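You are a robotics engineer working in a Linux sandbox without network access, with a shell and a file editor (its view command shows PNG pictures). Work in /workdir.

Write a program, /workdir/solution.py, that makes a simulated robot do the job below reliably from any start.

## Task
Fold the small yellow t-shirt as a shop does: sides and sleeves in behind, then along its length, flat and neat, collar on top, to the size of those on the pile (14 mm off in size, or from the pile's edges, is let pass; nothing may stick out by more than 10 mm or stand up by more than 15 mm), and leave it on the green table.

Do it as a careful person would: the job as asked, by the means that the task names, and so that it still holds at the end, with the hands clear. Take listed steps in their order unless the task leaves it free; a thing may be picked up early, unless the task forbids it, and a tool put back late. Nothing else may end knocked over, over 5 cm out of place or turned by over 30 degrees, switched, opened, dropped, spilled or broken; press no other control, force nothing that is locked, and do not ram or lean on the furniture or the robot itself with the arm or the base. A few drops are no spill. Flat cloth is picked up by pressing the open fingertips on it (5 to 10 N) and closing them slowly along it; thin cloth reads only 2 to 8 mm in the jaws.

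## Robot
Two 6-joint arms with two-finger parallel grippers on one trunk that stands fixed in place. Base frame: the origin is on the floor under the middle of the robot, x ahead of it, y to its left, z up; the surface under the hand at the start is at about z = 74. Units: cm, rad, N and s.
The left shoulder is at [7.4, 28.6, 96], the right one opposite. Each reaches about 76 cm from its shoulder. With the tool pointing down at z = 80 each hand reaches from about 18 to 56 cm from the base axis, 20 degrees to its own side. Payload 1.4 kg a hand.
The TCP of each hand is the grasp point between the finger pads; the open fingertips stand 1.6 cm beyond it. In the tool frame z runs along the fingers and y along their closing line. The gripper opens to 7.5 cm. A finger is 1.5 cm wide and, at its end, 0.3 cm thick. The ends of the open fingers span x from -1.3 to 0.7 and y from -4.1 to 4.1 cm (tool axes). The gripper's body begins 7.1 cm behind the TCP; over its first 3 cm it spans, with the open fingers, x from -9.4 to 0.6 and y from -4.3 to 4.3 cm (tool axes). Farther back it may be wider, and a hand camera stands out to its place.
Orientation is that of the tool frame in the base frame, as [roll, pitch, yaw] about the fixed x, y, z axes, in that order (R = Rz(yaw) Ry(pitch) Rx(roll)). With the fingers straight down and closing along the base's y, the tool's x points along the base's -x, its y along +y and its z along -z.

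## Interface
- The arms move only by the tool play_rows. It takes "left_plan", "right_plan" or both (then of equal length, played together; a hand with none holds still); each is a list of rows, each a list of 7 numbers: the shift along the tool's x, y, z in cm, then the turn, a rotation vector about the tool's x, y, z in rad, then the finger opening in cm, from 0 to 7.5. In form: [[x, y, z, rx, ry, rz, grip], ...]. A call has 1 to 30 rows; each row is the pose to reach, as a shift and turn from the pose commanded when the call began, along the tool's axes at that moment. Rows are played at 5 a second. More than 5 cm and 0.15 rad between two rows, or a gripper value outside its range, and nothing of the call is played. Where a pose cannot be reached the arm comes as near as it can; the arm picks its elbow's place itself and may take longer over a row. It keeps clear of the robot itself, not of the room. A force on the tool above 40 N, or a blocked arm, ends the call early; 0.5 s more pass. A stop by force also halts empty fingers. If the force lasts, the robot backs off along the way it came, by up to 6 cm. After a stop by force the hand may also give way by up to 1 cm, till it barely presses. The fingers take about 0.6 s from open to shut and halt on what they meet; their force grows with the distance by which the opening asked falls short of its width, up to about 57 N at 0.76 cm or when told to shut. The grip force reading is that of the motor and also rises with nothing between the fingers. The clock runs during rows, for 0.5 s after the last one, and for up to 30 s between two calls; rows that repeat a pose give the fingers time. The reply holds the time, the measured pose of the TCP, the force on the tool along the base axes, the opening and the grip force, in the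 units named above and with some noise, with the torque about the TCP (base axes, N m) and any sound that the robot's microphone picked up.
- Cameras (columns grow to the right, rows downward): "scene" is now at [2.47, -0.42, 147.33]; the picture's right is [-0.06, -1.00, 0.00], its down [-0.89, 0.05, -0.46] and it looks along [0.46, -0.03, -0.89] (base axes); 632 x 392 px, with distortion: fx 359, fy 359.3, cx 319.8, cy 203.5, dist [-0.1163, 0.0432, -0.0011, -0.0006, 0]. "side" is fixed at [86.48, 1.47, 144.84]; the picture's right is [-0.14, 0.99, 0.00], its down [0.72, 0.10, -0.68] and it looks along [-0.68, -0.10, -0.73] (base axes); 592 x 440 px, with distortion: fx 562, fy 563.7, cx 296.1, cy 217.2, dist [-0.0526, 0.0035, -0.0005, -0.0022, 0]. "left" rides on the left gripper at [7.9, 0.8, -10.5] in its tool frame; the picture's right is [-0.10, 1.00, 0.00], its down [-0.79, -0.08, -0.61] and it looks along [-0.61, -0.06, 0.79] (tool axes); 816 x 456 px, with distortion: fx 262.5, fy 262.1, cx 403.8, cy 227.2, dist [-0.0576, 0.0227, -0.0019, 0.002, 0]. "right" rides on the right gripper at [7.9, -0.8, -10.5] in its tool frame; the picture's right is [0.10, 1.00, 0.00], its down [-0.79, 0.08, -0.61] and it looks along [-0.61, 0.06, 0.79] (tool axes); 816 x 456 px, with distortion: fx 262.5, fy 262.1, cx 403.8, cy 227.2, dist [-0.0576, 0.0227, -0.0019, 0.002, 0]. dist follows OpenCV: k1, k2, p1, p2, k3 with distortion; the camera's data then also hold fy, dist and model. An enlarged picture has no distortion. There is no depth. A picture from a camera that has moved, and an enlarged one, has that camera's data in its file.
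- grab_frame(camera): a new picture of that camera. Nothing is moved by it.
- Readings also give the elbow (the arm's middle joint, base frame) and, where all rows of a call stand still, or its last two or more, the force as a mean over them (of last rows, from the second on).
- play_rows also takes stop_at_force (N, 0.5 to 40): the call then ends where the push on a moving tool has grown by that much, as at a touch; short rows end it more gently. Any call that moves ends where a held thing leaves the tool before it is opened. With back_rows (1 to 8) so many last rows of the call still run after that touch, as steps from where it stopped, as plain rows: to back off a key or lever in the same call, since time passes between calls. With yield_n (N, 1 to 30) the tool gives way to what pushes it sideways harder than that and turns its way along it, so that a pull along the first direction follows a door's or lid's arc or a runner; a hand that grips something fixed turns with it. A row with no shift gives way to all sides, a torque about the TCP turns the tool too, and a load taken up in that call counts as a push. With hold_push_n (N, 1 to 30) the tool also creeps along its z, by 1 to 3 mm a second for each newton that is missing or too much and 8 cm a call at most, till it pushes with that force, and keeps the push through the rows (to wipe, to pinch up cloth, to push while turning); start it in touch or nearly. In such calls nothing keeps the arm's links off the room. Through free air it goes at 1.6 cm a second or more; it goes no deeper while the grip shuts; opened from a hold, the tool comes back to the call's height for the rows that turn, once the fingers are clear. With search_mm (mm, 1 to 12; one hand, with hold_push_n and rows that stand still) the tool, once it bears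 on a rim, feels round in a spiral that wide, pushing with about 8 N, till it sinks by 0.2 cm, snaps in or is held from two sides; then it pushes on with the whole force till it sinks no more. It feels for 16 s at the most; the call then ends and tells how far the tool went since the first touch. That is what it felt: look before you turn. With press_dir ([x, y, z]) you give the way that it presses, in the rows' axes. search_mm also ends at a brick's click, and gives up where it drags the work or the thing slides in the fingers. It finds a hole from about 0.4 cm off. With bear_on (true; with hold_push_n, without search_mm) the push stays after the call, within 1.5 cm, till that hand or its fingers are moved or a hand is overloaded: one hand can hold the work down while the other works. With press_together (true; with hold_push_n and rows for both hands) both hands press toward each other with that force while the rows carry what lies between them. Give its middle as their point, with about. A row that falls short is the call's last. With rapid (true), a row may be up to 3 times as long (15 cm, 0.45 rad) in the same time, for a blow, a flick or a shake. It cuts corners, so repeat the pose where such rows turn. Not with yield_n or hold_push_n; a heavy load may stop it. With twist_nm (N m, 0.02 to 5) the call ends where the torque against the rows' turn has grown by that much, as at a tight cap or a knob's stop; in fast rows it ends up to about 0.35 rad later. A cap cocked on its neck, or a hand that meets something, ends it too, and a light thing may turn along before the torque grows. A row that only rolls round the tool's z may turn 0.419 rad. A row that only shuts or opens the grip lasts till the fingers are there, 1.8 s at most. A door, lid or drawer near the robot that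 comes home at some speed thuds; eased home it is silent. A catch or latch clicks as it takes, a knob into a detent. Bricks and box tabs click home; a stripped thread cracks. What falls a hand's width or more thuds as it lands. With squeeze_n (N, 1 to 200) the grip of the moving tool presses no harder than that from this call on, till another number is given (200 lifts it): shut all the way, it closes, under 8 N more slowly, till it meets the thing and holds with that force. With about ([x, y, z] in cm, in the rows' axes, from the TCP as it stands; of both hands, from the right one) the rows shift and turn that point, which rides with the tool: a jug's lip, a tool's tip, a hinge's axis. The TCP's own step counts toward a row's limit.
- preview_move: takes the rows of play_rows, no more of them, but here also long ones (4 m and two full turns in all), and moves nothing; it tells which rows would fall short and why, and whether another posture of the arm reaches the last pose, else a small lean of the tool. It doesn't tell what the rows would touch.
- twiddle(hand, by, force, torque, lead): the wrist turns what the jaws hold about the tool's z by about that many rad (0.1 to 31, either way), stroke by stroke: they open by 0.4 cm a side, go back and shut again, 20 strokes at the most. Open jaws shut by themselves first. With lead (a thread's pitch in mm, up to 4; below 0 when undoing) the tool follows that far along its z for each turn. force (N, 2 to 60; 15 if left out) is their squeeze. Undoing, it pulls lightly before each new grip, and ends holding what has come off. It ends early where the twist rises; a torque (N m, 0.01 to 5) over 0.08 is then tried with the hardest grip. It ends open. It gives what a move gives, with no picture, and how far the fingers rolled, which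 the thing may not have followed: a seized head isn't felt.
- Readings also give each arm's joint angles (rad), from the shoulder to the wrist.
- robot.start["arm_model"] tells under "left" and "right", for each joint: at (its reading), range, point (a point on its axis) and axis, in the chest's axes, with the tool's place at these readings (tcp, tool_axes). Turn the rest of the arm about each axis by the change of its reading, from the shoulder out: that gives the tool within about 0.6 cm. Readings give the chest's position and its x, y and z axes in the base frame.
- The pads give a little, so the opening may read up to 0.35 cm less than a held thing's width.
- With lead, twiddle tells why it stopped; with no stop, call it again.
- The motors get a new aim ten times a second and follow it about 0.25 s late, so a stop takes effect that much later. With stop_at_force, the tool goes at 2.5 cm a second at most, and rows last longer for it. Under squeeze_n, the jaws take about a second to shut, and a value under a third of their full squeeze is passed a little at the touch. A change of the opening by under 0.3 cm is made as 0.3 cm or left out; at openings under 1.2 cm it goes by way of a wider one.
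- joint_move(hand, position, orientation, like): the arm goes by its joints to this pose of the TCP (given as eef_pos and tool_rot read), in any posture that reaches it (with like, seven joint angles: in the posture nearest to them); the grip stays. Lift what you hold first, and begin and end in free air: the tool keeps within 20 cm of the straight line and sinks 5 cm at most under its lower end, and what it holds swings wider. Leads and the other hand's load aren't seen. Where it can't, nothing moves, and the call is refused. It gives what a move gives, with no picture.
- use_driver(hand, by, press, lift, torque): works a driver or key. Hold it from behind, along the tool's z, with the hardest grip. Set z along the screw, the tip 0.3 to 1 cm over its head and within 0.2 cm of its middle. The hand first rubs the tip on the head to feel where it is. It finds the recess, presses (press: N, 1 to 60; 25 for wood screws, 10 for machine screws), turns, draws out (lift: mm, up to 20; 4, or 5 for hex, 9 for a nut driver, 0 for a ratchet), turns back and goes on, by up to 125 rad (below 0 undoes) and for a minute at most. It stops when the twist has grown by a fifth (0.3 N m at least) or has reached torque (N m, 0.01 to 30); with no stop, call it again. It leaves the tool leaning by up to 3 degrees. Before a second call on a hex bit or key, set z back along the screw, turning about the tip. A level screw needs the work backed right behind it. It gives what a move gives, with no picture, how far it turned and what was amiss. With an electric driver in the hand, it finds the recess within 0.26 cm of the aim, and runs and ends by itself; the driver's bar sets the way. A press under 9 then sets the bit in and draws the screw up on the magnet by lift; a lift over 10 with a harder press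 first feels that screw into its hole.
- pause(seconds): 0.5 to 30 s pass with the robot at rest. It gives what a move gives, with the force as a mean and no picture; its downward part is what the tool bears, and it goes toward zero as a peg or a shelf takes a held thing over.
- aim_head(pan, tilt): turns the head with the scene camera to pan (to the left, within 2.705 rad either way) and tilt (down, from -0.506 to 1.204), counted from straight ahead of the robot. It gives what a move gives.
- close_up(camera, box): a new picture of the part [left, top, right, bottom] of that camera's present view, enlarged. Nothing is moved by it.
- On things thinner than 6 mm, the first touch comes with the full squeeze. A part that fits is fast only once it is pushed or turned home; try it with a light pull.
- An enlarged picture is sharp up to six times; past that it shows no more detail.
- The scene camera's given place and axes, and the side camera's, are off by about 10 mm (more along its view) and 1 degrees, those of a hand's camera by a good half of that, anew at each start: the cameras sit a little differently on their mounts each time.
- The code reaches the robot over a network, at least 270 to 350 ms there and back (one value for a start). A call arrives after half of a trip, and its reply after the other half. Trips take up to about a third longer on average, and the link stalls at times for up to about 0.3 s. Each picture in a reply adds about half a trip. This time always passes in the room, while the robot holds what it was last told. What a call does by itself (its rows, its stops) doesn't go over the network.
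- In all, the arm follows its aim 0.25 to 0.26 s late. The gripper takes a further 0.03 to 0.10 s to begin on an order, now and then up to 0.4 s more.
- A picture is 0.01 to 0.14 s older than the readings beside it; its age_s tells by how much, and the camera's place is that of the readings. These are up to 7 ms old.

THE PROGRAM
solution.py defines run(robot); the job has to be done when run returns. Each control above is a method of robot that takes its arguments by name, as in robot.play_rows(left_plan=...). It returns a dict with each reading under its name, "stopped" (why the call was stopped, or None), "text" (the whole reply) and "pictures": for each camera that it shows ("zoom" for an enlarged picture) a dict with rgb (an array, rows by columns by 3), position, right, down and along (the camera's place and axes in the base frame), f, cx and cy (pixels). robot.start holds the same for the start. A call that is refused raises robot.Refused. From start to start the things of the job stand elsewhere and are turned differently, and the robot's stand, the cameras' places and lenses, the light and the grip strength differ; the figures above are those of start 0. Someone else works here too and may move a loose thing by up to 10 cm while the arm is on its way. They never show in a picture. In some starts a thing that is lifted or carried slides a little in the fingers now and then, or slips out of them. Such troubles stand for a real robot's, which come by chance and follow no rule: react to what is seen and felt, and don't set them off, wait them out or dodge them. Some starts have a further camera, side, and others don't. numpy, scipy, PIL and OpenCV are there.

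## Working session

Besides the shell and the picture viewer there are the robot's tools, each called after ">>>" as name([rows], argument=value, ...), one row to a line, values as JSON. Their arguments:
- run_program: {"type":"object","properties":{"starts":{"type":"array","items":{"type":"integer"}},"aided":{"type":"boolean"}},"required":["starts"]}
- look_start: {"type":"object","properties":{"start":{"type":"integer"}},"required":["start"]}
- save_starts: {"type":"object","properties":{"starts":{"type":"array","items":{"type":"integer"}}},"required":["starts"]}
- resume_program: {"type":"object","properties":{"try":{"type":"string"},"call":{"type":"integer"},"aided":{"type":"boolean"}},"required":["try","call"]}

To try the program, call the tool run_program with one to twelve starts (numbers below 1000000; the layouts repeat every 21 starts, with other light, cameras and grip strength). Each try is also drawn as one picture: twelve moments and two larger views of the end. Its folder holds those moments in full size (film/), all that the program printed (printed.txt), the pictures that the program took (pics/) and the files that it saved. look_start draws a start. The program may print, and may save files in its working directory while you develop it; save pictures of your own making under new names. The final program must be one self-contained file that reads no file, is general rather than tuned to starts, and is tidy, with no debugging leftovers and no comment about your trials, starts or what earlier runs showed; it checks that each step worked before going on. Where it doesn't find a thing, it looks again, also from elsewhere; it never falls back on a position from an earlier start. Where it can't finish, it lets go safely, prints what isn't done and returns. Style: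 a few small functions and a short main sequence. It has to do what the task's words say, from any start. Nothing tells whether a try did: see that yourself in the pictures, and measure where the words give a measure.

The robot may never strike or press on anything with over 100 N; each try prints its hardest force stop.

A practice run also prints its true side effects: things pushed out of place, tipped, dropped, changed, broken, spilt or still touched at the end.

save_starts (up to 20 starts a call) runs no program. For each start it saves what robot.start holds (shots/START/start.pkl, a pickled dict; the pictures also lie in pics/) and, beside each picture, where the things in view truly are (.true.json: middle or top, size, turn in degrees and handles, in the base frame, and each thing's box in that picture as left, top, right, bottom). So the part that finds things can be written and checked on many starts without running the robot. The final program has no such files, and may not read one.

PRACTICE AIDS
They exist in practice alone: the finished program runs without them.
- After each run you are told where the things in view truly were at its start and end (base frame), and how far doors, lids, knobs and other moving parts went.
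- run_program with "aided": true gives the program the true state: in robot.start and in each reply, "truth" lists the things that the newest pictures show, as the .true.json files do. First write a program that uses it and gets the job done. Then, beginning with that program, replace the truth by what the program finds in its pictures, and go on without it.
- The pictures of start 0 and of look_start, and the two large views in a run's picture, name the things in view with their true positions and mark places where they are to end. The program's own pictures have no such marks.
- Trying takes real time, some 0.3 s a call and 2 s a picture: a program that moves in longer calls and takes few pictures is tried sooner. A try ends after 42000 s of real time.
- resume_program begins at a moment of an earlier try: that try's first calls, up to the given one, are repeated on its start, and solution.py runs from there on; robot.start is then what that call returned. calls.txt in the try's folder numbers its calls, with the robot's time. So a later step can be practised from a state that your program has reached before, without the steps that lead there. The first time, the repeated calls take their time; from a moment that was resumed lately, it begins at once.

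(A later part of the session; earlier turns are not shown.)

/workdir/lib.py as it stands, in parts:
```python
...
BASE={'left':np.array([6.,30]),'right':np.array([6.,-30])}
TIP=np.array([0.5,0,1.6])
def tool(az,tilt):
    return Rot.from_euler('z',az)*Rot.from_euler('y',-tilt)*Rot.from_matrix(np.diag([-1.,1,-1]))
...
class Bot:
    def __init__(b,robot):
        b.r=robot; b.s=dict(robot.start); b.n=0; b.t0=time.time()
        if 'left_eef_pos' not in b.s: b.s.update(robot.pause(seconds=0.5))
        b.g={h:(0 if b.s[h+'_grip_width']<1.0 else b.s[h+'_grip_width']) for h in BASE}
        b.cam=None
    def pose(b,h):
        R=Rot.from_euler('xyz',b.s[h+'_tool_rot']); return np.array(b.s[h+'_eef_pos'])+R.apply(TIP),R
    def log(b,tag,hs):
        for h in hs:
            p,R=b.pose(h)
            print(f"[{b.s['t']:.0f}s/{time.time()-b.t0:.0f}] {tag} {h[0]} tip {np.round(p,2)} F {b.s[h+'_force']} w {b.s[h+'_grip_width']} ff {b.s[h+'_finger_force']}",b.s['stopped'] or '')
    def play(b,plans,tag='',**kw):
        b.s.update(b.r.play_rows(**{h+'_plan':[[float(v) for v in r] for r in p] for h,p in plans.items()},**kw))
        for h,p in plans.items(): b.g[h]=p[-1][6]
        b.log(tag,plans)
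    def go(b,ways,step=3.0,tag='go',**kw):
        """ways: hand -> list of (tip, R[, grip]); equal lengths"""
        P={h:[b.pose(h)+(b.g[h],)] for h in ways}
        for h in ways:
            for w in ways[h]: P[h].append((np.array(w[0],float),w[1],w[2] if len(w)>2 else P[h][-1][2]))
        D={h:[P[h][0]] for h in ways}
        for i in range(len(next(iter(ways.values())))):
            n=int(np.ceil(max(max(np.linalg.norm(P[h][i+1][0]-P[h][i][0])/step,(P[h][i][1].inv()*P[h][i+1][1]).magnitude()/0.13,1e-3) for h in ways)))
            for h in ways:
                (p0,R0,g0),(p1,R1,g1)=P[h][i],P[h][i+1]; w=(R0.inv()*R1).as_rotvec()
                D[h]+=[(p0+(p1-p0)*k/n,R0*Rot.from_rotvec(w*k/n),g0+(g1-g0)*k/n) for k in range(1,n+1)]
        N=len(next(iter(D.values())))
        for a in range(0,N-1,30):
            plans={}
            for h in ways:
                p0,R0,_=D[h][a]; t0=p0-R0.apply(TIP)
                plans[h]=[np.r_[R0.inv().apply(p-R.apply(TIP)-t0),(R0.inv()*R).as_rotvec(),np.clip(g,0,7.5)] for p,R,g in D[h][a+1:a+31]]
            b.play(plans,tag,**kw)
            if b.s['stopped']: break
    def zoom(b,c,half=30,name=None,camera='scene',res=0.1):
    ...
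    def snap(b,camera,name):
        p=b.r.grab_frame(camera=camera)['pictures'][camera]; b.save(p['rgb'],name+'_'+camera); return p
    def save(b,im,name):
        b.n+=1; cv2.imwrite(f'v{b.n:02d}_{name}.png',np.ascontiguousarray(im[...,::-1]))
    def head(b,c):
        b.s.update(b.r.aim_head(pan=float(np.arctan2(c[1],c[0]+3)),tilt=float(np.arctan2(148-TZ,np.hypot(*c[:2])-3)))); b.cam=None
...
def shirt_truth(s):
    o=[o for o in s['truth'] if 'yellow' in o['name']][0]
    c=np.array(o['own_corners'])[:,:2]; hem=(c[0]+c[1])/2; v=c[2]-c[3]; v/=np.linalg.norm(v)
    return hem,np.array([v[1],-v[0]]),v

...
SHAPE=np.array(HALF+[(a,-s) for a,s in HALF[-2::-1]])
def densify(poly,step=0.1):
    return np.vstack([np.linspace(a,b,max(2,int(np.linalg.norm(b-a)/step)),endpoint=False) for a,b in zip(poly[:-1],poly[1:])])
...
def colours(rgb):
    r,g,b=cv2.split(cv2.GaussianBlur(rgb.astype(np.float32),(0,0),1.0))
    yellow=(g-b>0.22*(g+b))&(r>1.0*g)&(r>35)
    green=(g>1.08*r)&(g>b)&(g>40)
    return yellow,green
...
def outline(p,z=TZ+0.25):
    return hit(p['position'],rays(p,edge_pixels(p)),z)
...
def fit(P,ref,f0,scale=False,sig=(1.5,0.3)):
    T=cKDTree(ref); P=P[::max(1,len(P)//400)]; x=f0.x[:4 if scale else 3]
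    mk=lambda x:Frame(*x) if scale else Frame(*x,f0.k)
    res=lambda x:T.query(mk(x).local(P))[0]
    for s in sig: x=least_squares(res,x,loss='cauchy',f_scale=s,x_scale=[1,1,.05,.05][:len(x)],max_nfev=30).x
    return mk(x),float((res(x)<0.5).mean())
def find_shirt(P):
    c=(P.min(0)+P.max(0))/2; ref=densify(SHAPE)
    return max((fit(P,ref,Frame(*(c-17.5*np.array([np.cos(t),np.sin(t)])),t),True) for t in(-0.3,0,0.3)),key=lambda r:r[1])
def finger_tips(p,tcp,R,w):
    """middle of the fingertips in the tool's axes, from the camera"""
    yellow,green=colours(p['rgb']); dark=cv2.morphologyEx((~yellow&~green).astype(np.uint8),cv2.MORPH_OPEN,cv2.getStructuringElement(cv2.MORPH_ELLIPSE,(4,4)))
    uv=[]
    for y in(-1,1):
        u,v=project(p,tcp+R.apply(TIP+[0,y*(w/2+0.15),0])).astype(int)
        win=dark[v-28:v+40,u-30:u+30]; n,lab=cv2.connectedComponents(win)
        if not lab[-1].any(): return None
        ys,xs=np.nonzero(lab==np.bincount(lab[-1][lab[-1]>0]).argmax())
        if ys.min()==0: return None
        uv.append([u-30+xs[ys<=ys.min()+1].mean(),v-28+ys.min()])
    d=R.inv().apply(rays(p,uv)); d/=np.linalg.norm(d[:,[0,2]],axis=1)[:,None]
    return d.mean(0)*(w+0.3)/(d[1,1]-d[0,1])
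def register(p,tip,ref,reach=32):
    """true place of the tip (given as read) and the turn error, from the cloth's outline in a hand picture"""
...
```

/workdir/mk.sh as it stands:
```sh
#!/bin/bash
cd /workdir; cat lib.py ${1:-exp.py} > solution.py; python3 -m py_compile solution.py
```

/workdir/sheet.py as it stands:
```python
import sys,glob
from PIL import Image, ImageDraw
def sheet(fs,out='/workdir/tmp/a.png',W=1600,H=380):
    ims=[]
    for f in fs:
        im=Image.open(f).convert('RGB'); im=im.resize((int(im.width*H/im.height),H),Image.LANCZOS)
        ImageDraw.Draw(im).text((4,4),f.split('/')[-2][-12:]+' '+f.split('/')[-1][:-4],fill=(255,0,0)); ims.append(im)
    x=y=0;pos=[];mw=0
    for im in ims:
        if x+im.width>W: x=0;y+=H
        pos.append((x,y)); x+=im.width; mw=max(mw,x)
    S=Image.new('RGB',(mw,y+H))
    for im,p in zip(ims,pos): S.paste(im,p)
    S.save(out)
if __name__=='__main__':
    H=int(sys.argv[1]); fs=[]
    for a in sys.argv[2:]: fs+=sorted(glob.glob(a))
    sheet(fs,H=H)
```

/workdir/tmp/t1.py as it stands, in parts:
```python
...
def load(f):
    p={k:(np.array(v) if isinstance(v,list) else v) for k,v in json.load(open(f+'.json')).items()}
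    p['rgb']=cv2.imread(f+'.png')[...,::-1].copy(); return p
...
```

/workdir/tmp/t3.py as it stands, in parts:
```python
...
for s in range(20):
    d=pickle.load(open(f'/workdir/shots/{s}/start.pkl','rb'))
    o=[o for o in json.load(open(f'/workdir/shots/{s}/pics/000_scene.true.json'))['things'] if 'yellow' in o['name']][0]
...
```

```bash
cd /workdir && python3 - <<'EOF'
s=open('lib.py').read()
s=s.replace("(w+0.3)/(d[1,1]-d[0,1])","(w+0.5)/(d[1,1]-d[0,1])")
s=s.replace("        b.cam=None\n    def pose","        b.cam=None; b.off={h:np.zeros(3) for h in BASE}; b.turn={h:Rot.identity() for h in BASE}; b.tipv={}\n    def pose",1)
s=s.replace("P[h].append((np.array(w[0],float),w[1],","P[h].append((np.array(w[0],float)-b.off[h],b.turn[h].inv()*w[1],")
s=s.replace("tip {np.round(p,2)} F","tip {np.round(p+b.off[h],2)} F")
s=s.replace("PARK={",'''    def sight(b,h,ref,name=None,keep=True):
        p=b.r.grab_frame(camera=h)['pictures'][h]; tip,R=b.pose(h)
        if name: b.save(p['rgb'],name+'_'+h)
        if h not in b.tipv:
            b.tipv[h]=finger_tips(p,tip-R.apply(TIP),R,b.s[h+'_grip_width']); print('   tipv',b.tipv[h])
        seen=p['position']+R.apply(b.tipv[h]); d,w,q,n=register(p,seen,ref)
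        print(f'   sight {h} at {np.round(seen+d,2)} off {np.round(seen+d-tip,2)} turn {np.round(np.degrees(w),1)} q {q:.2f} n {n}')
        if keep: b.off[h]=seen+d-tip; b.turn[h]=Rot.from_rotvec(w)
        return seen+d-tip
PARK={''',1)
open('lib.py','w').write(s)
import pickle
print({round(pickle.load(open(f'shots/{s}/start.pkl','rb'))['left_eef_pos'][0],2):s for s in range(20)})
open('ids.py','w').write('IDS='+repr({round(pickle.load(open(f'shots/{s}/start.pkl','rb'))['left_eef_pos'][0],2):s for s in range(20)})+'\n')
EOF
sed -i 's/cat lib.py/cat lib.py ids.py/' mk.sh
cat > exp.py <<'EOF'
np.set_printoptions(precision=2,suppress=True)
def pinch(b,h,P,R,out,w,f=7,n=6,pin=1.0):
    """P: where the inner finger goes; out: unit vector to the outer finger"""
    mid=P+out*w/2
    b.go({h:[(mid+[0,0,1.0],R,w)]},2,'near')
    Rr=b.pose(h)[1]; dn=list(map(float,Rr.inv().apply([0,0,-1]))); o=Rr.inv().apply(out)
    b.play({h:[[0,0,0,0,0,0,w]]*5},'press',hold_push_n=f,press_dir=dn)
    b.sight(h,b.ref,'press',False)
    b.play({h:[np.r_[-o*pin*(w-g)/2,0,0,0,g] for g in list(np.linspace(w,0,n+1)[1:])+[0]]},'shut',hold_push_n=f,press_dir=dn)
    b.snap(h,'shut')
    b.play({h:[np.r_[-np.array(dn)*k,0,0,0,0] for k in(1.3,2.6,3.8)]},'lift')
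def flip(b,h,F,sg,a,s,w,tilt,da=0,extra=0,lean=0,high=0.75):
    R=tool(F.th,tilt); out=np.r_[sg*F.v,0]; fl=8.15
    b.go({h:[(F(a,sg*(2*fl-s),7),R,7.5)]},4.5); place=b.sight(h,b.ref,None,False)
    b.go({h:[(F(a,sg*(s+w/2),5),R,7.5)]},4.5); b.sight(h,b.ref,'over')
    pinch(b,h,F(a,sg*s),R,out,w)
    F2,q=fit(outline(b.zoom(F(17,0),26)),densify(SHAPE),F); print('   shift',F2.x-F.x,q); F=F2
    b.off[h]=place; r=s-fl
    Rl=lambda k:Rot.from_rotvec(np.r_[F.u,0]*sg*lean*k)*R
    arc=[(F(a+da*t/np.pi,sg*(fl+(r+extra*t/np.pi)*np.cos(t)),1.5+high*r*np.sin(t)),Rl(t/np.pi)) for t in np.linspace(0.5,np.pi,8)]
    b.go({h:arc},3); b.snap(h,'end')
    e=arc[-1][0]
    b.go({h:[(e-out*0.7,Rl(1),1.5),(e-out*2,Rl(1),2.5),(e-out*3.5+[0,0,1],Rl(1),2.5),(e-out*4+[0,0,7],Rl(1),2.5)]},2.5)
    return F
def look(b,name):
    b.go({h:[PARK[h]] for h in PARK},4.8)
    p=b.zoom(b.c,26,name); b.ref=outline(p); return b.ref
def run(robot):
    b=Bot(robot); hem,u,v=shirt_truth(robot.start); b.c=hem+17*u; k=IDS[round(robot.start['left_eef_pos'][0],2)]
    b.head(b.c); F,q=find_shirt(look(b,'start')); print(F.x,q)
    h='right'
    if k==19: F=flip(b,h,F,-1,26.0,19.5,3.5,0.3)
    if k==15: F=flip(b,h,F,-1,23.5,17.7,4.0,0.3,lean=0.7)
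    if k==8:
        F=flip(b,h,F,-1,1.5,12.0,3.0,0.2); look(b,'hem')
        F=flip(b,h,F,-1,26.0,19.5,3.5,0.3,lean=0.7)
    if k==1: F=flip(b,h,F,-1,20.8,16.3,3.5,0.3)
    look(b,'after'); b.zoom(b.c,26,'after',camera='side')
EOF
./mk.sh
```

```text
{26.79: 0, 32.2: 1, 26.49: 2, 35.89: 3, 26.38: 4, 32.88: 5, 26.74: 6, 34.92: 7, 26.81: 8, 36.35: 9, 25.7: 10, 26.31: 11, 34.96: 12, 36.34: 13, 33.79: 14, 34.76: 15, 35.92: 16, 30.74: 17, 33.12: 18, 35.36: 19}
```

>>> run_program(starts=[19,15,8,1], aided=true)

```text
start 19: the program ran to its end; ended at 33 s after 22 calls; force stops 0; side effects: none; picture: runs/006_start19/film.png
truly, at the start (base frame, cm): green table top [59.0, -20.0, 74.0], turned -90.0 degrees; small yellow t-shirt middle [46.1, -10.9, 74.2], its own corners (two of the hem, then the upper outer ends) [[27.8, -24.3, 74.2], [27.9, 2.6, 74.5], [54.9, 10.0, 74.3], [54.8, -31.8, 74.3]], the middle of its top edge [62.1, -11.0, 74.2], 100% lying open; folded teal t-shirt middle [45.8, -46.3, 77.0], turned -70.0 degrees; folded white t-shirt middle [46.9, -46.2, 75.0], turned -73.0 degrees
truly, at the end (base frame, cm): green table top [59.0, -20.0, 74.0], turned -90.0 degrees; small yellow t-shirt middle [46.1, -10.9, 74.2], its own corners (two of the hem, then the upper outer ends) [[27.8, -24.3, 74.2], [27.9, 2.6, 74.4], [54.9, 10.0, 74.3], [54.6, -31.8, 74.2]], the middle of its top edge [62.1, -11.0, 74.2], 100% lying open; folded teal t-shirt middle [45.8, -46.3, 77.0], turned -70.0 degrees; folded white t-shirt middle [46.9, -46.2, 75.0], turned -73.0 degrees
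[4s/13] go l tip [30.26 23.59 96.05] F [1.9, -0.5, 0.9] w 7.51 ff 0.0 
[4s/13] go r tip [ 18.08 -53.66  96.02] F [-1.5, 1.4, -1.0] w 7.51 ff 0.1 
   truth start {'top_z': 74.9, 'own_corners': [[27.8, -24.3, 74.2], [27.9, 2.6, 74.5], [54.9, 10.0, 74.3], [54.8, -31.8, 74.3]], 'lies_open': 1.0, 'neck': [62.1, -11.0, 74.2]}
[ 27.9  -10.43  -0.02   1.  ] 0.9724770642201835
[9s/31] go r tip [53.52 -7.65 81.6 ] F [-3.6, -2.0, -0.7] w 7.51 ff 0.0 
   tipv [-7.33  0.76 12.32]
   sight right at [53.98 -8.73 81.58] off [ 0.46 -1.08 -0.03] turn [-3.1  2.4  0.1] q 1.00 n 428
[12s/41] go r tip [ 53.42 -32.33  78.49] F [1.7, 0.1, -0.2] w 7.51 ff 0.1 
   sight right at [ 53.02 -32.45  78.13] off [-0.41 -0.12 -0.36] turn [-0.5  3.6  0.2] q 1.00 n 473
[14s/69] near r tip [ 53.67 -32.32  74.98] F [1.3, 0.3, -1.2] w 3.55 ff 0.1 
[16s/95] press r tip [ 54.3  -32.33  74.72] F [-0.2, 0.4, -0.5] w 3.55 ff 0.0 
   sight right at [ 54.4  -32.16  74.85] off [-0.31  0.04 -0.23] turn [-0.5  3.5  0.7] q 1.00 n 508
[18s/145] shut r tip [ 54.76 -31.02  74.43] F [-0.9, -0.6, 4.5] w 0.0 ff 44.6 
[20s/172] lift r tip [ 53.48 -30.89  75.47] F [0.3, 0.0, 0.5] w 0.0 ff 44.7 
   truth None {'top_z': 74.8, 'own_corners': [[27.8, -24.3, 74.2], [27.9, 2.6, 74.4], [54.9, 10.0, 74.3], [54.6, -31.8, 74.2]], 'lies_open': 1.0, 'neck': [62.1, -11.0, 74.2]}
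   shift [-0.01 -0.01  0.    0.  ] 0.965675057208238
[25s/185] go r tip [54.23 -7.63 77.13] F [-2.7, -1.1, 0.0] w 0.0 ff 44.3 
[27s/197] go r tip [54.37 -3.48 82.48] F [-2.9, -1.7, -0.6] w 2.47 ff 0.1 
[31s/210] go l tip [30.1  24.1  95.98] F [-0.1, 0.5, -0.1] w 7.51 ff 0.1 
[31s/210] go r tip [ 17.97 -53.56  96.28] F [-0.3, 1.3, -0.9] w 2.47 ff 0.0 
   truth after {'top_z': 74.8, 'own_corners': [[27.8, -24.3, 74.2], [27.9, 2.6, 74.4], [54.9, 10.0, 74.3], [54.6, -31.8, 74.2]], 'lies_open': 1.0, 'neck': [62.1, -11.0, 74.2]}
   truth after {'top_z': 74.8, 'own_corners': [[27.8, -24.3, 74.2], [27.9, 2.6, 74.4], [54.9, 10.0, 74.3], [54.6, -31.8, 74.2]], 'lies_open': 1.0, 'neck': [62.1, -11.0, 74.2]}

start 15: the program ran to its end; ended at 32 s after 22 calls; force stops 0; side effects: none; picture: runs/006_start15/film.png
truly, at the start (base frame, cm): green table top [59.0, -20.0, 74.0], turned -90.0 degrees; small yellow t-shirt middle [45.2, -10.2, 74.2], its own corners (two of the hem, then the upper outer ends) [[28.9, -25.9, 74.2], [25.4, 0.8, 74.5], [51.1, 11.7, 74.3], [56.6, -29.7, 74.3]], the middle of its top edge [61.1, -8.1, 74.2], 100% lying open; folded teal t-shirt middle [38.4, -41.5, 77.0], turned -92.0 degrees; folded white t-shirt middle [39.2, -42.6, 75.0], turned -94.0 degrees
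truly, at the end (base frame, cm): green table top [59.0, -20.0, 74.0], turned -90.0 degrees; small yellow t-shirt middle [45.0, -8.8, 74.4], its own corners (two of the hem, then the upper outer ends) [[28.0, -17.6, 75.7], [25.9, 0.0, 74.4], [51.7, 10.7, 74.2], [50.7, -5.7, 75.0]], the middle of its top edge [61.2, -9.3, 74.2], 81% lying open; folded teal t-shirt middle [38.4, -41.5, 77.0], turned -92.0 degrees; folded white t-shirt middle [39.2, -42.6, 75.0], turned -94.0 degrees
[5s/12] go l tip [30.36 23.69 95.71] F [1.2, -0.3, -0.4] w 7.49 ff 0.0 
[5s/12] go r tip [ 17.93 -53.71  96.43] F [-0.5, 2.0, -1.1] w 7.49 ff 0.1 
   truth start {'top_z': 74.9, 'own_corners': [[28.9, -25.9, 74.2], [25.4, 0.8, 74.5], [51.1, 11.7, 74.3], [56.6, -29.7, 74.3]], 'lies_open': 1.0, 'neck': [61.1, -8.1, 74.2]}
[ 25.37 -13.55   0.14   1.  ] 0.9930232558139535
[9s/26] go r tip [48.8  -8.85 81.31] F [-2.2, -1.1, -0.4] w 7.49 ff 0.0 
   tipv [-7.14  0.8  11.87]
   sight right at [ 47.41 -10.3   81.1 ] off [-1.39 -1.45 -0.21] turn [-1.2  3.5 -0.5] q 0.96 n 345
[12s/37] go r tip [ 51.02 -29.77  79.15] F [-2.6, 0.2, -0.6] w 7.49 ff 0.1 
   sight right at [ 49.64 -30.64  79.2 ] off [-1.37 -0.87  0.05] turn [0.8 3.6 0.2] q 1.00 n 482
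[14s/46] near r tip [ 51.86 -30.02  75.72] F [0.0, -0.4, 0.8] w 4.03 ff 0.1 
[16s/80] press r tip [ 51.9  -29.94  74.68] F [-0.1, 0.8, 2.6] w 4.03 ff 0.0 
   sight right at [ 51.7  -30.15  74.54] off [-1.57 -1.08 -0.09] turn [ 0.6  3.4 -0.6] q 1.00 n 505
[18s/131] shut r tip [ 52.42 -28.39  74.63] F [-0.2, -2.0, 6.9] w 0.17 ff 51.2 
[20s/164] lift r tip [ 50.9  -27.95  75.46] F [1.2, -0.2, -0.9] w 0.17 ff 51.1 
   truth None {'top_z': 76.1, 'own_corners': [[29.3, -26.7, 74.2], [26.0, 0.0, 74.4], [51.7, 10.7, 74.2], [54.0, -29.3, 75.1]], 'lies_open': 1.0, 'neck': [61.2, -9.3, 74.2]}
   shift [ 0.43 -0.78 -0.    0.  ] 0.8878980891719745
[24s/220] go r tip [49.23 -8.7  77.21] F [-0.9, -1.0, 1.0] w 0.14 ff 51.1 
[26s/248] go r tip [48.67 -9.33 76.28] F [-2.6, -2.2, 0.6] w 1.54 ff 0.0 
[30s/277] go l tip [29.92 23.9  96.05] F [0.2, -0.2, 0.1] w 7.49 ff 0.1 
[30s/277] go r tip [ 18.09 -54.08  96.79] F [-0.4, 0.8, -1.4] w 2.55 ff 0.0 
   truth after {'top_z': 76.0, 'own_corners': [[28.0, -17.6, 75.7], [25.9, 0.0, 74.4], [51.7, 10.7, 74.2], [50.7, -5.7, 75.0]], 'lies_open': 0.81, 'neck': [61.2, -9.3, 74.2]}
   truth after {'top_z': 76.0, 'own_corners': [[28.0, -17.6, 75.7], [25.9, 0.0, 74.4], [51.7, 10.7, 74.2], [50.7, -5.7, 75.0]], 'lies_open': 0.81, 'neck': [61.2, -9.3, 74.2]}

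start 8: the program ran to its end; ended at 55 s after 38 calls; force stops 0; side effects: none; picture: runs/006_start8/film.png
truly, at the start (base frame, cm): green table top [59.0, -30.0, 74.0], turned -90.0 degrees; small yellow t-shirt middle [47.7, -20.6, 74.2], its own corners (two of the hem, then the upper outer ends) [[27.5, -30.9, 74.2], [31.8, -4.4, 74.5], [59.7, -1.3, 74.3], [53.0, -42.6, 74.3]], the middle of its top edge [63.5, -23.1, 74.2], 100% lying open; folded teal t-shirt middle [39.5, -60.0, 77.0], turned -57.0 degrees; folded white t-shirt middle [40.5, -60.1, 75.0], turned -60.0 degrees
truly, at the end (base frame, cm): green table top [59.0, -30.0, 74.0], turned -90.0 degrees; small yellow t-shirt middle [46.7, -20.3, 74.4], its own corners (two of the hem, then the upper outer ends) [[29.4, -21.4, 75.5], [31.3, -4.4, 74.3], [59.3, -1.8, 74.3], [49.4, -41.3, 74.2]], the middle of its top edge [62.5, -23.8, 74.2], 97% lying open; folded teal t-shirt middle [39.5, -60.0, 77.0], turned -57.0 degrees; folded white t-shirt middle [40.5, -60.1, 75.0], turned -60.0 degrees
 -30.44  74.32] F [-1.2, -1.3, 7.2] w 0.23 ff 10.6 
[19s/195] lift r tip [ 29.86 -30.2   77.29] F [-0.1, -1.0, -0.6] w 0.23 ff 10.2 
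   truth None {'top_z': 77.4, 'own_corners': [[27.9, -29.9, 77.3], [31.3, -4.6, 74.2], [59.2, -1.7, 74.3], [52.1, -42.9, 74.3]], 'lies_open': 1.0, 'neck': [62.8, -23.6, 74.2]}
   shift [-0.64 -0.22 -0.    0.  ] 0.935042735042735
[22s/238] go r tip [ 30.68 -22.31  76.06] F [0.1, -0.1, 0.9] w 0.23 ff 9.9 
[25s/275] go r tip [ 31.48 -18.43  81.79] F [-0.2, -0.8, -0.7] w 2.55 ff 0.0 
[28s/283] go l tip [29.89 23.99 95.98] F [0.0, -0.7, -0.4] w 7.49 ff 0.1 
[28s/283] go r tip [ 17.9  -53.72  96.25] F [-0.8, 2.2, -1.3] w 2.55 ff 0.0 
   truth hem {'top_z': 76.4, 'own_corners': [[29.4, -21.4, 75.5], [31.3, -4.4, 74.3], [59.3, -1.8, 74.3], [49.4, -41.3, 74.2]], 'lies_open': 0.97, 'neck': [62.5, -23.8, 74.2]}
[32s/293] go r tip [ 56.93 -19.07  82.07] F [-4.0, -0.5, 0.0] w 7.49 ff 0.0 
   sight right at [ 57.16 -19.56  81.95] off [ 1.04 -0.54  0.38] turn [0.  0.7 1.5] q 0.93 n 336
[35s/301] go r tip [ 51.87 -43.33  78.79] F [-1.4, 0.7, 0.4] w 7.49 ff 0.1 
   sight right at [ 52.24 -43.66  78.53] off [ 1.19 -0.38  0.25] turn [ 1.4 -0.4  1.7] q 0.87 n 313
[37s/307] near r tip [ 53.19 -43.79  75.78] F [-0.8, 1.1, 0.3] w 3.53 ff 0.0 
[39s/311] press r tip [ 53.2  -43.83  74.41] F [-1.5, 0.6, 3.8] w 3.53 ff 0.1 
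   sight right at [ 53.13 -43.73  74.74] off [ 1.12 -0.27  0.58] turn [ 0.3 -0.5  1.7] q 0.90 n 325
[42s/319] shut r tip [ 53.48 -42.62  74.34] F [-2.5, -1.1, 5.9] w 0.0 ff 36.8 
[44s/324] lift r tip [ 52.35 -42.21  75.45] F [-0.4, -1.3, -1.0] w 0.0 ff 36.0 
   truth None {'top_z': 76.4, 'own_corners': [[29.4, -21.4, 75.5], [31.3, -4.4, 74.3], [59.3, -1.8, 74.3], [49.4, -41.3, 74.2]], 'lies_open': 0.97, 'neck': [62.5, -23.8, 74.2]}
   shift [-0.2   0.34 -0.02  0.  ] 0.7245989304812834
[48s/333] go r tip [ 56.51 -23.13  83.76] F [-2.0, -1.4, 0.0] w 0.0 ff 36.0 
[50s/339] go r tip [ 56.49 -23.02  83.56] F [-0.2, -0.3, 0.4] w 0.42 ff 0.0 
[53s/346] go l tip [29.87 24.03 95.99] F [0.6, -1.1, 0.1] w 7.49 ff 0.2 
[53s/346] go r tip [ 17.36 -53.55  96.5 ] F [-1.2, 2.0, -0.6] w 2.51 ff 0.1 
   truth after {'top_z': 76.4, 'own_corners': [[29.4, -21.4, 75.5], [31.3, -4.4, 74.3], [59.3, -1.8, 74.3], [49.4, -41.3, 74.2]], 'lies_open': 0.97, 'neck': [62.5, -23.8, 74.2]}
   truth after {'top_z': 76.4, 'own_corners': [[29.4, -21.4, 75.5], [31.3, -4.4, 74.3], [59.3, -1.8, 74.3], [49.4, -41.3, 74.2]], 'lies_open': 0.97, 'neck': [62.5, -23.8, 74.2]}

start 1: the program ran to its end; ended at 31 s after 22 calls; force stops 0; side effects: none; picture: runs/006_start1/film.png
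truly, at the start (base frame, cm): green table top [59.0, -30.0, 74.0], turned -90.0 degrees; small yellow t-shirt middle [46.5, -22.3, 74.2], its own corners (two of the hem, then the upper outer ends) [[30.6, -38.5, 74.2], [26.4, -11.9, 74.5], [51.8, -0.3, 74.3], [58.4, -41.6, 74.3]], the middle of its top edge [62.3, -19.8, 74.2], 100% lying open
truly, at the end (base frame, cm): green table top [59.0, -30.0, 74.0], turned -90.0 degrees; small yellow t-shirt middle [46.0, -17.0, 74.5], its own corners (two of the hem, then the upper outer ends) [[36.6, -35.6, 74.3], [25.3, -12.0, 74.3], [48.8, 3.5, 74.2], [56.8, -30.5, 74.3]], the middle of its top edge [61.2, -14.7, 74.2], 88% lying open; folded teal t-shirt middle [48.2, -60.0, 77.0], turned -94.0 degrees; folded white t-shirt middle [49.0, -61.3, 75.0], turned -96.0 degrees
[4s/13] go l tip [30.42 23.79 95.85] F [1.4, -1.4, -0.1] w 7.5 ff 0.1 
[4s/13] go r tip [ 17.87 -53.87  95.99] F [-0.8, 0.8, -0.1] w 7.5 ff 0.1 
   truth start {'top_z': 74.9, 'own_corners': [[30.6, -38.5, 74.2], [26.4, -11.9, 74.5], [51.8, -0.3, 74.3], [58.4, -41.6, 74.3]], 'lies_open': 1.0, 'neck': [62.3, -19.8, 74.2]}
[ 29.56 -26.43   0.16   1.03] 0.9678770949720671
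[8s/31] go r tip [ 50.41 -23.07  81.52] F [-2.1, -0.2, -0.3] w 7.5 ff 0.1 
   tipv [-7.41  1.1  10.17]
   sight right at [ 51.23 -24.32  83.82] off [ 0.81 -1.25  2.29] turn [ 1.3 -0.9 -2.8] q 0.88 n 376
[11s/40] go r tip [ 54.44 -41.55  79.36] F [-2.2, 0.6, 0.6] w 7.5 ff 0.1 
   sight right at [ 62.98 -48.26  71.5 ] off [ 8.54 -6.71 -7.86] turn [  6.1 -25.  -50.8] q 0.86 n 340
[14s/52] near r tip [ 53.58 -41.36  74.09] F [-0.4, 0.0, -1.4] w 3.52 ff 0.0 
[16s/58] press r tip [ 53.4  -41.35  73.31] F [0.0, 0.6, -0.2] w 3.52 ff 0.0 
   sight right at [ 46.61 -36.68  83.43] off [ 1.74 -2.04  2.26] turn [ 1.  -1.6 -4. ] q 1.00 n 435
[19s/69] shut r tip [ 53.3  -39.85  72.35] F [0.4, -0.4, -0.1] w 0.0 ff 37.2 
[21s/75] lift r tip [ 52.83 -39.82  74.71] F [0.0, 0.0, -0.8] w 0.0 ff 37.5 
   truth None {'top_z': 74.9, 'own_corners': [[30.6, -38.5, 74.2], [26.4, -11.9, 74.5], [51.8, -0.3, 74.3], [58.4, -41.6, 74.3]], 'lies_open': 1.0, 'neck': [62.3, -19.8, 74.2]}
   shift [-0.02  0.06 -0.    0.  ] 0.9984615384615385
[23s/81] go r tip [ 53.42 -38.    80.29] F [-3.0, 0.0, 0.5] w 0.0 ff 37.3 
[27s/130] go r tip [ 49.43 -20.37  79.32] F [-1.9, -1.0, 0.4] w 2.48 ff 0.1 
[30s/145] go l tip [30.14 23.89 95.97] F [0.4, 0.1, -0.1] w 7.5 ff 0.1 
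[30s/145] go r tip [ 17.72 -53.28  95.03] F [-0.8, 1.0, 0.2] w 2.48 ff 0.0 
   truth after {'top_z': 77.4, 'own_corners': [[36.6, -35.6, 74.3], [25.3, -12.0, 74.3], [48.8, 3.5, 74.2], [56.8, -30.5, 74.3]], 'lies_open': 0.88, 'neck': [61.2, -14.7, 74.2]}
   truth after {'top_z': 77.4, 'own_corners': [[36.6, -35.6, 74.3], [25.3, -12.0, 74.3], [48.8, 3.5, 74.2], [56.8, -30.5, 74.3]], 'lies_open': 0.88, 'neck': [61.2, -14.7, 74.2]}
```

```bash
cd /workdir; ls runs
```

```text
002_start1
003_start0
004_start0
005_start19
006_start1
006_start15
006_start19
006_start8
```

```bash
cd /workdir && python3 sheet.py 300 'runs/006_start19/v0[234]*' 'runs/006_start15/v0[3-7]*' 'runs/006_start8/v0[3-9]*' 'runs/006_start1/v0[26]*'; ls runs/006_start8
```

```text
calls.txt
film
film.png
pics
printed.txt
solution.py
v01_start.png
v02_over_right.png
v03_press_right.png
v04_shut_right.png
v05_end_right.png
v06_hem.png
v07_over_right.png
v08_press_right.png
v09_shut_right.png
v10_end_right.png
v11_after.png
v12_after.png
```

View /workdir/tmp/a.png

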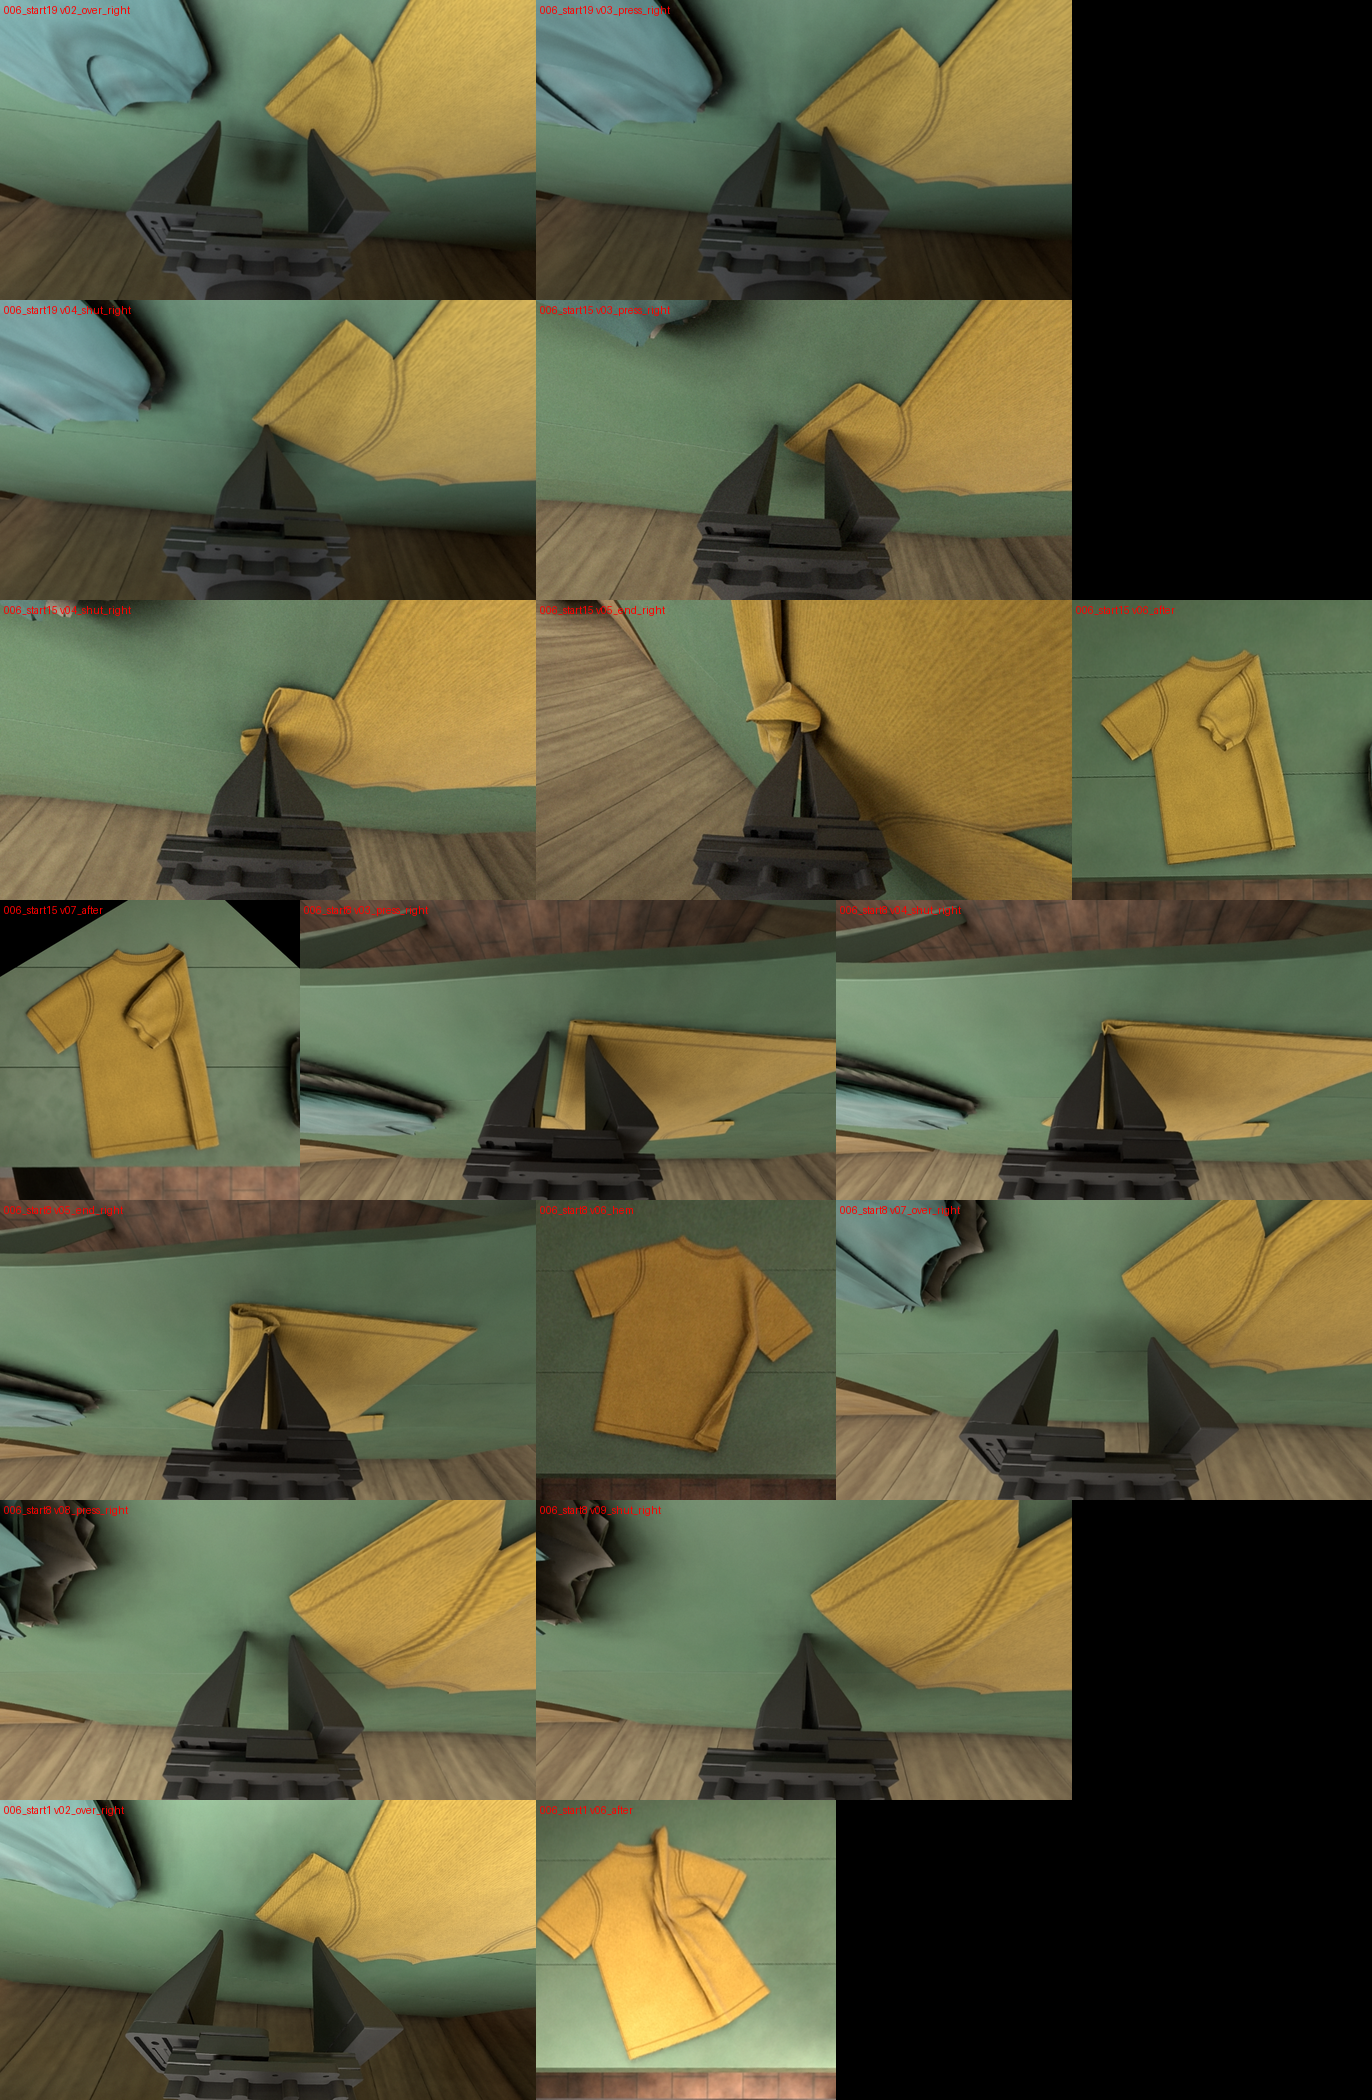

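```bash
cd /workdir && ls runs/006_start15/pics | grep zoom.png; python3 sheet.py 560 'runs/006_start15/v06*' $(ls runs/006_start15/pics/*zoom.png | tail -1)
```

```text
004_zoom.png
017_zoom.png
024_zoom.png
026_zoom.png
```

View /workdir/tmp/a.png

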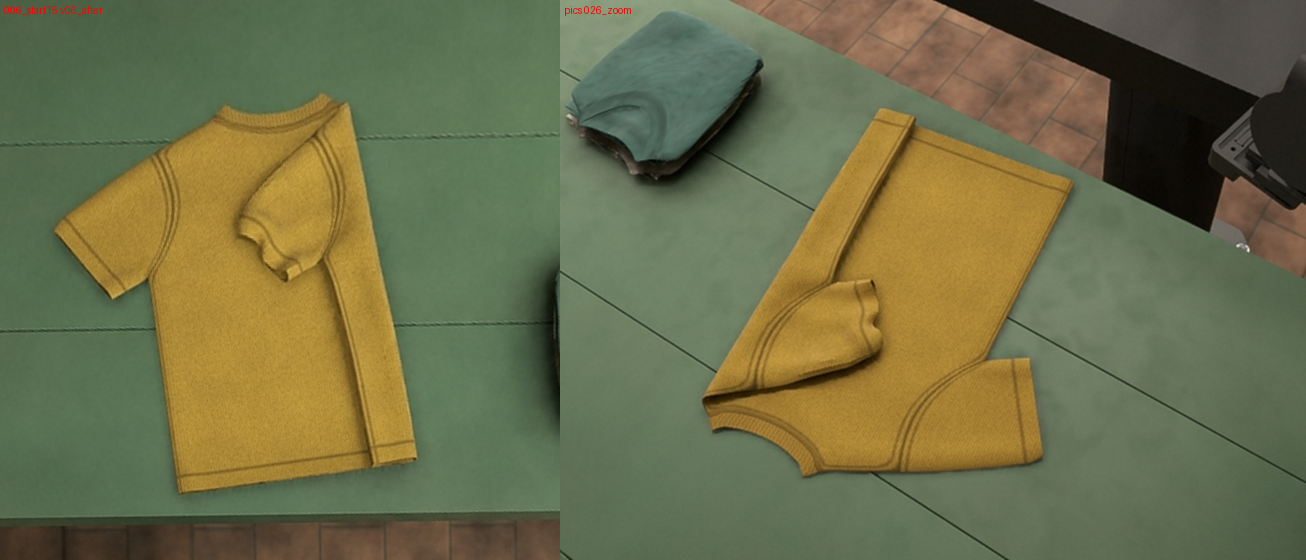

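```bash
cd /workdir
cat > tmp/t4.py <<'EOF'
import sys; sys.path.insert(0,'/workdir'); sys.path.insert(0,'/workdir/tmp')
from lib import *
from t1 import load
import glob
tiles=[]
for s in (1,8,15,19):
    f=sorted(glob.glob(f'/workdir/runs/006_start{s}/pics/*right.png'))[1][:-4]
    p=load(f); y,g=colours(p['rgb'])
    a=p['rgb'][150:240,300:510]; m=np.dstack([y,g,~y&~g])[150:240,300:510].astype(np.uint8)*255
    tiles.append(cv2.resize(np.hstack([a,m]),None,fx=3,fy=3,interpolation=cv2.INTER_NEAREST))
cv2.imwrite('/workdir/tmp/a.png',np.vstack(tiles)[...,::-1])
EOF
python3 tmp/t4.py
```

```text
(no output)
```

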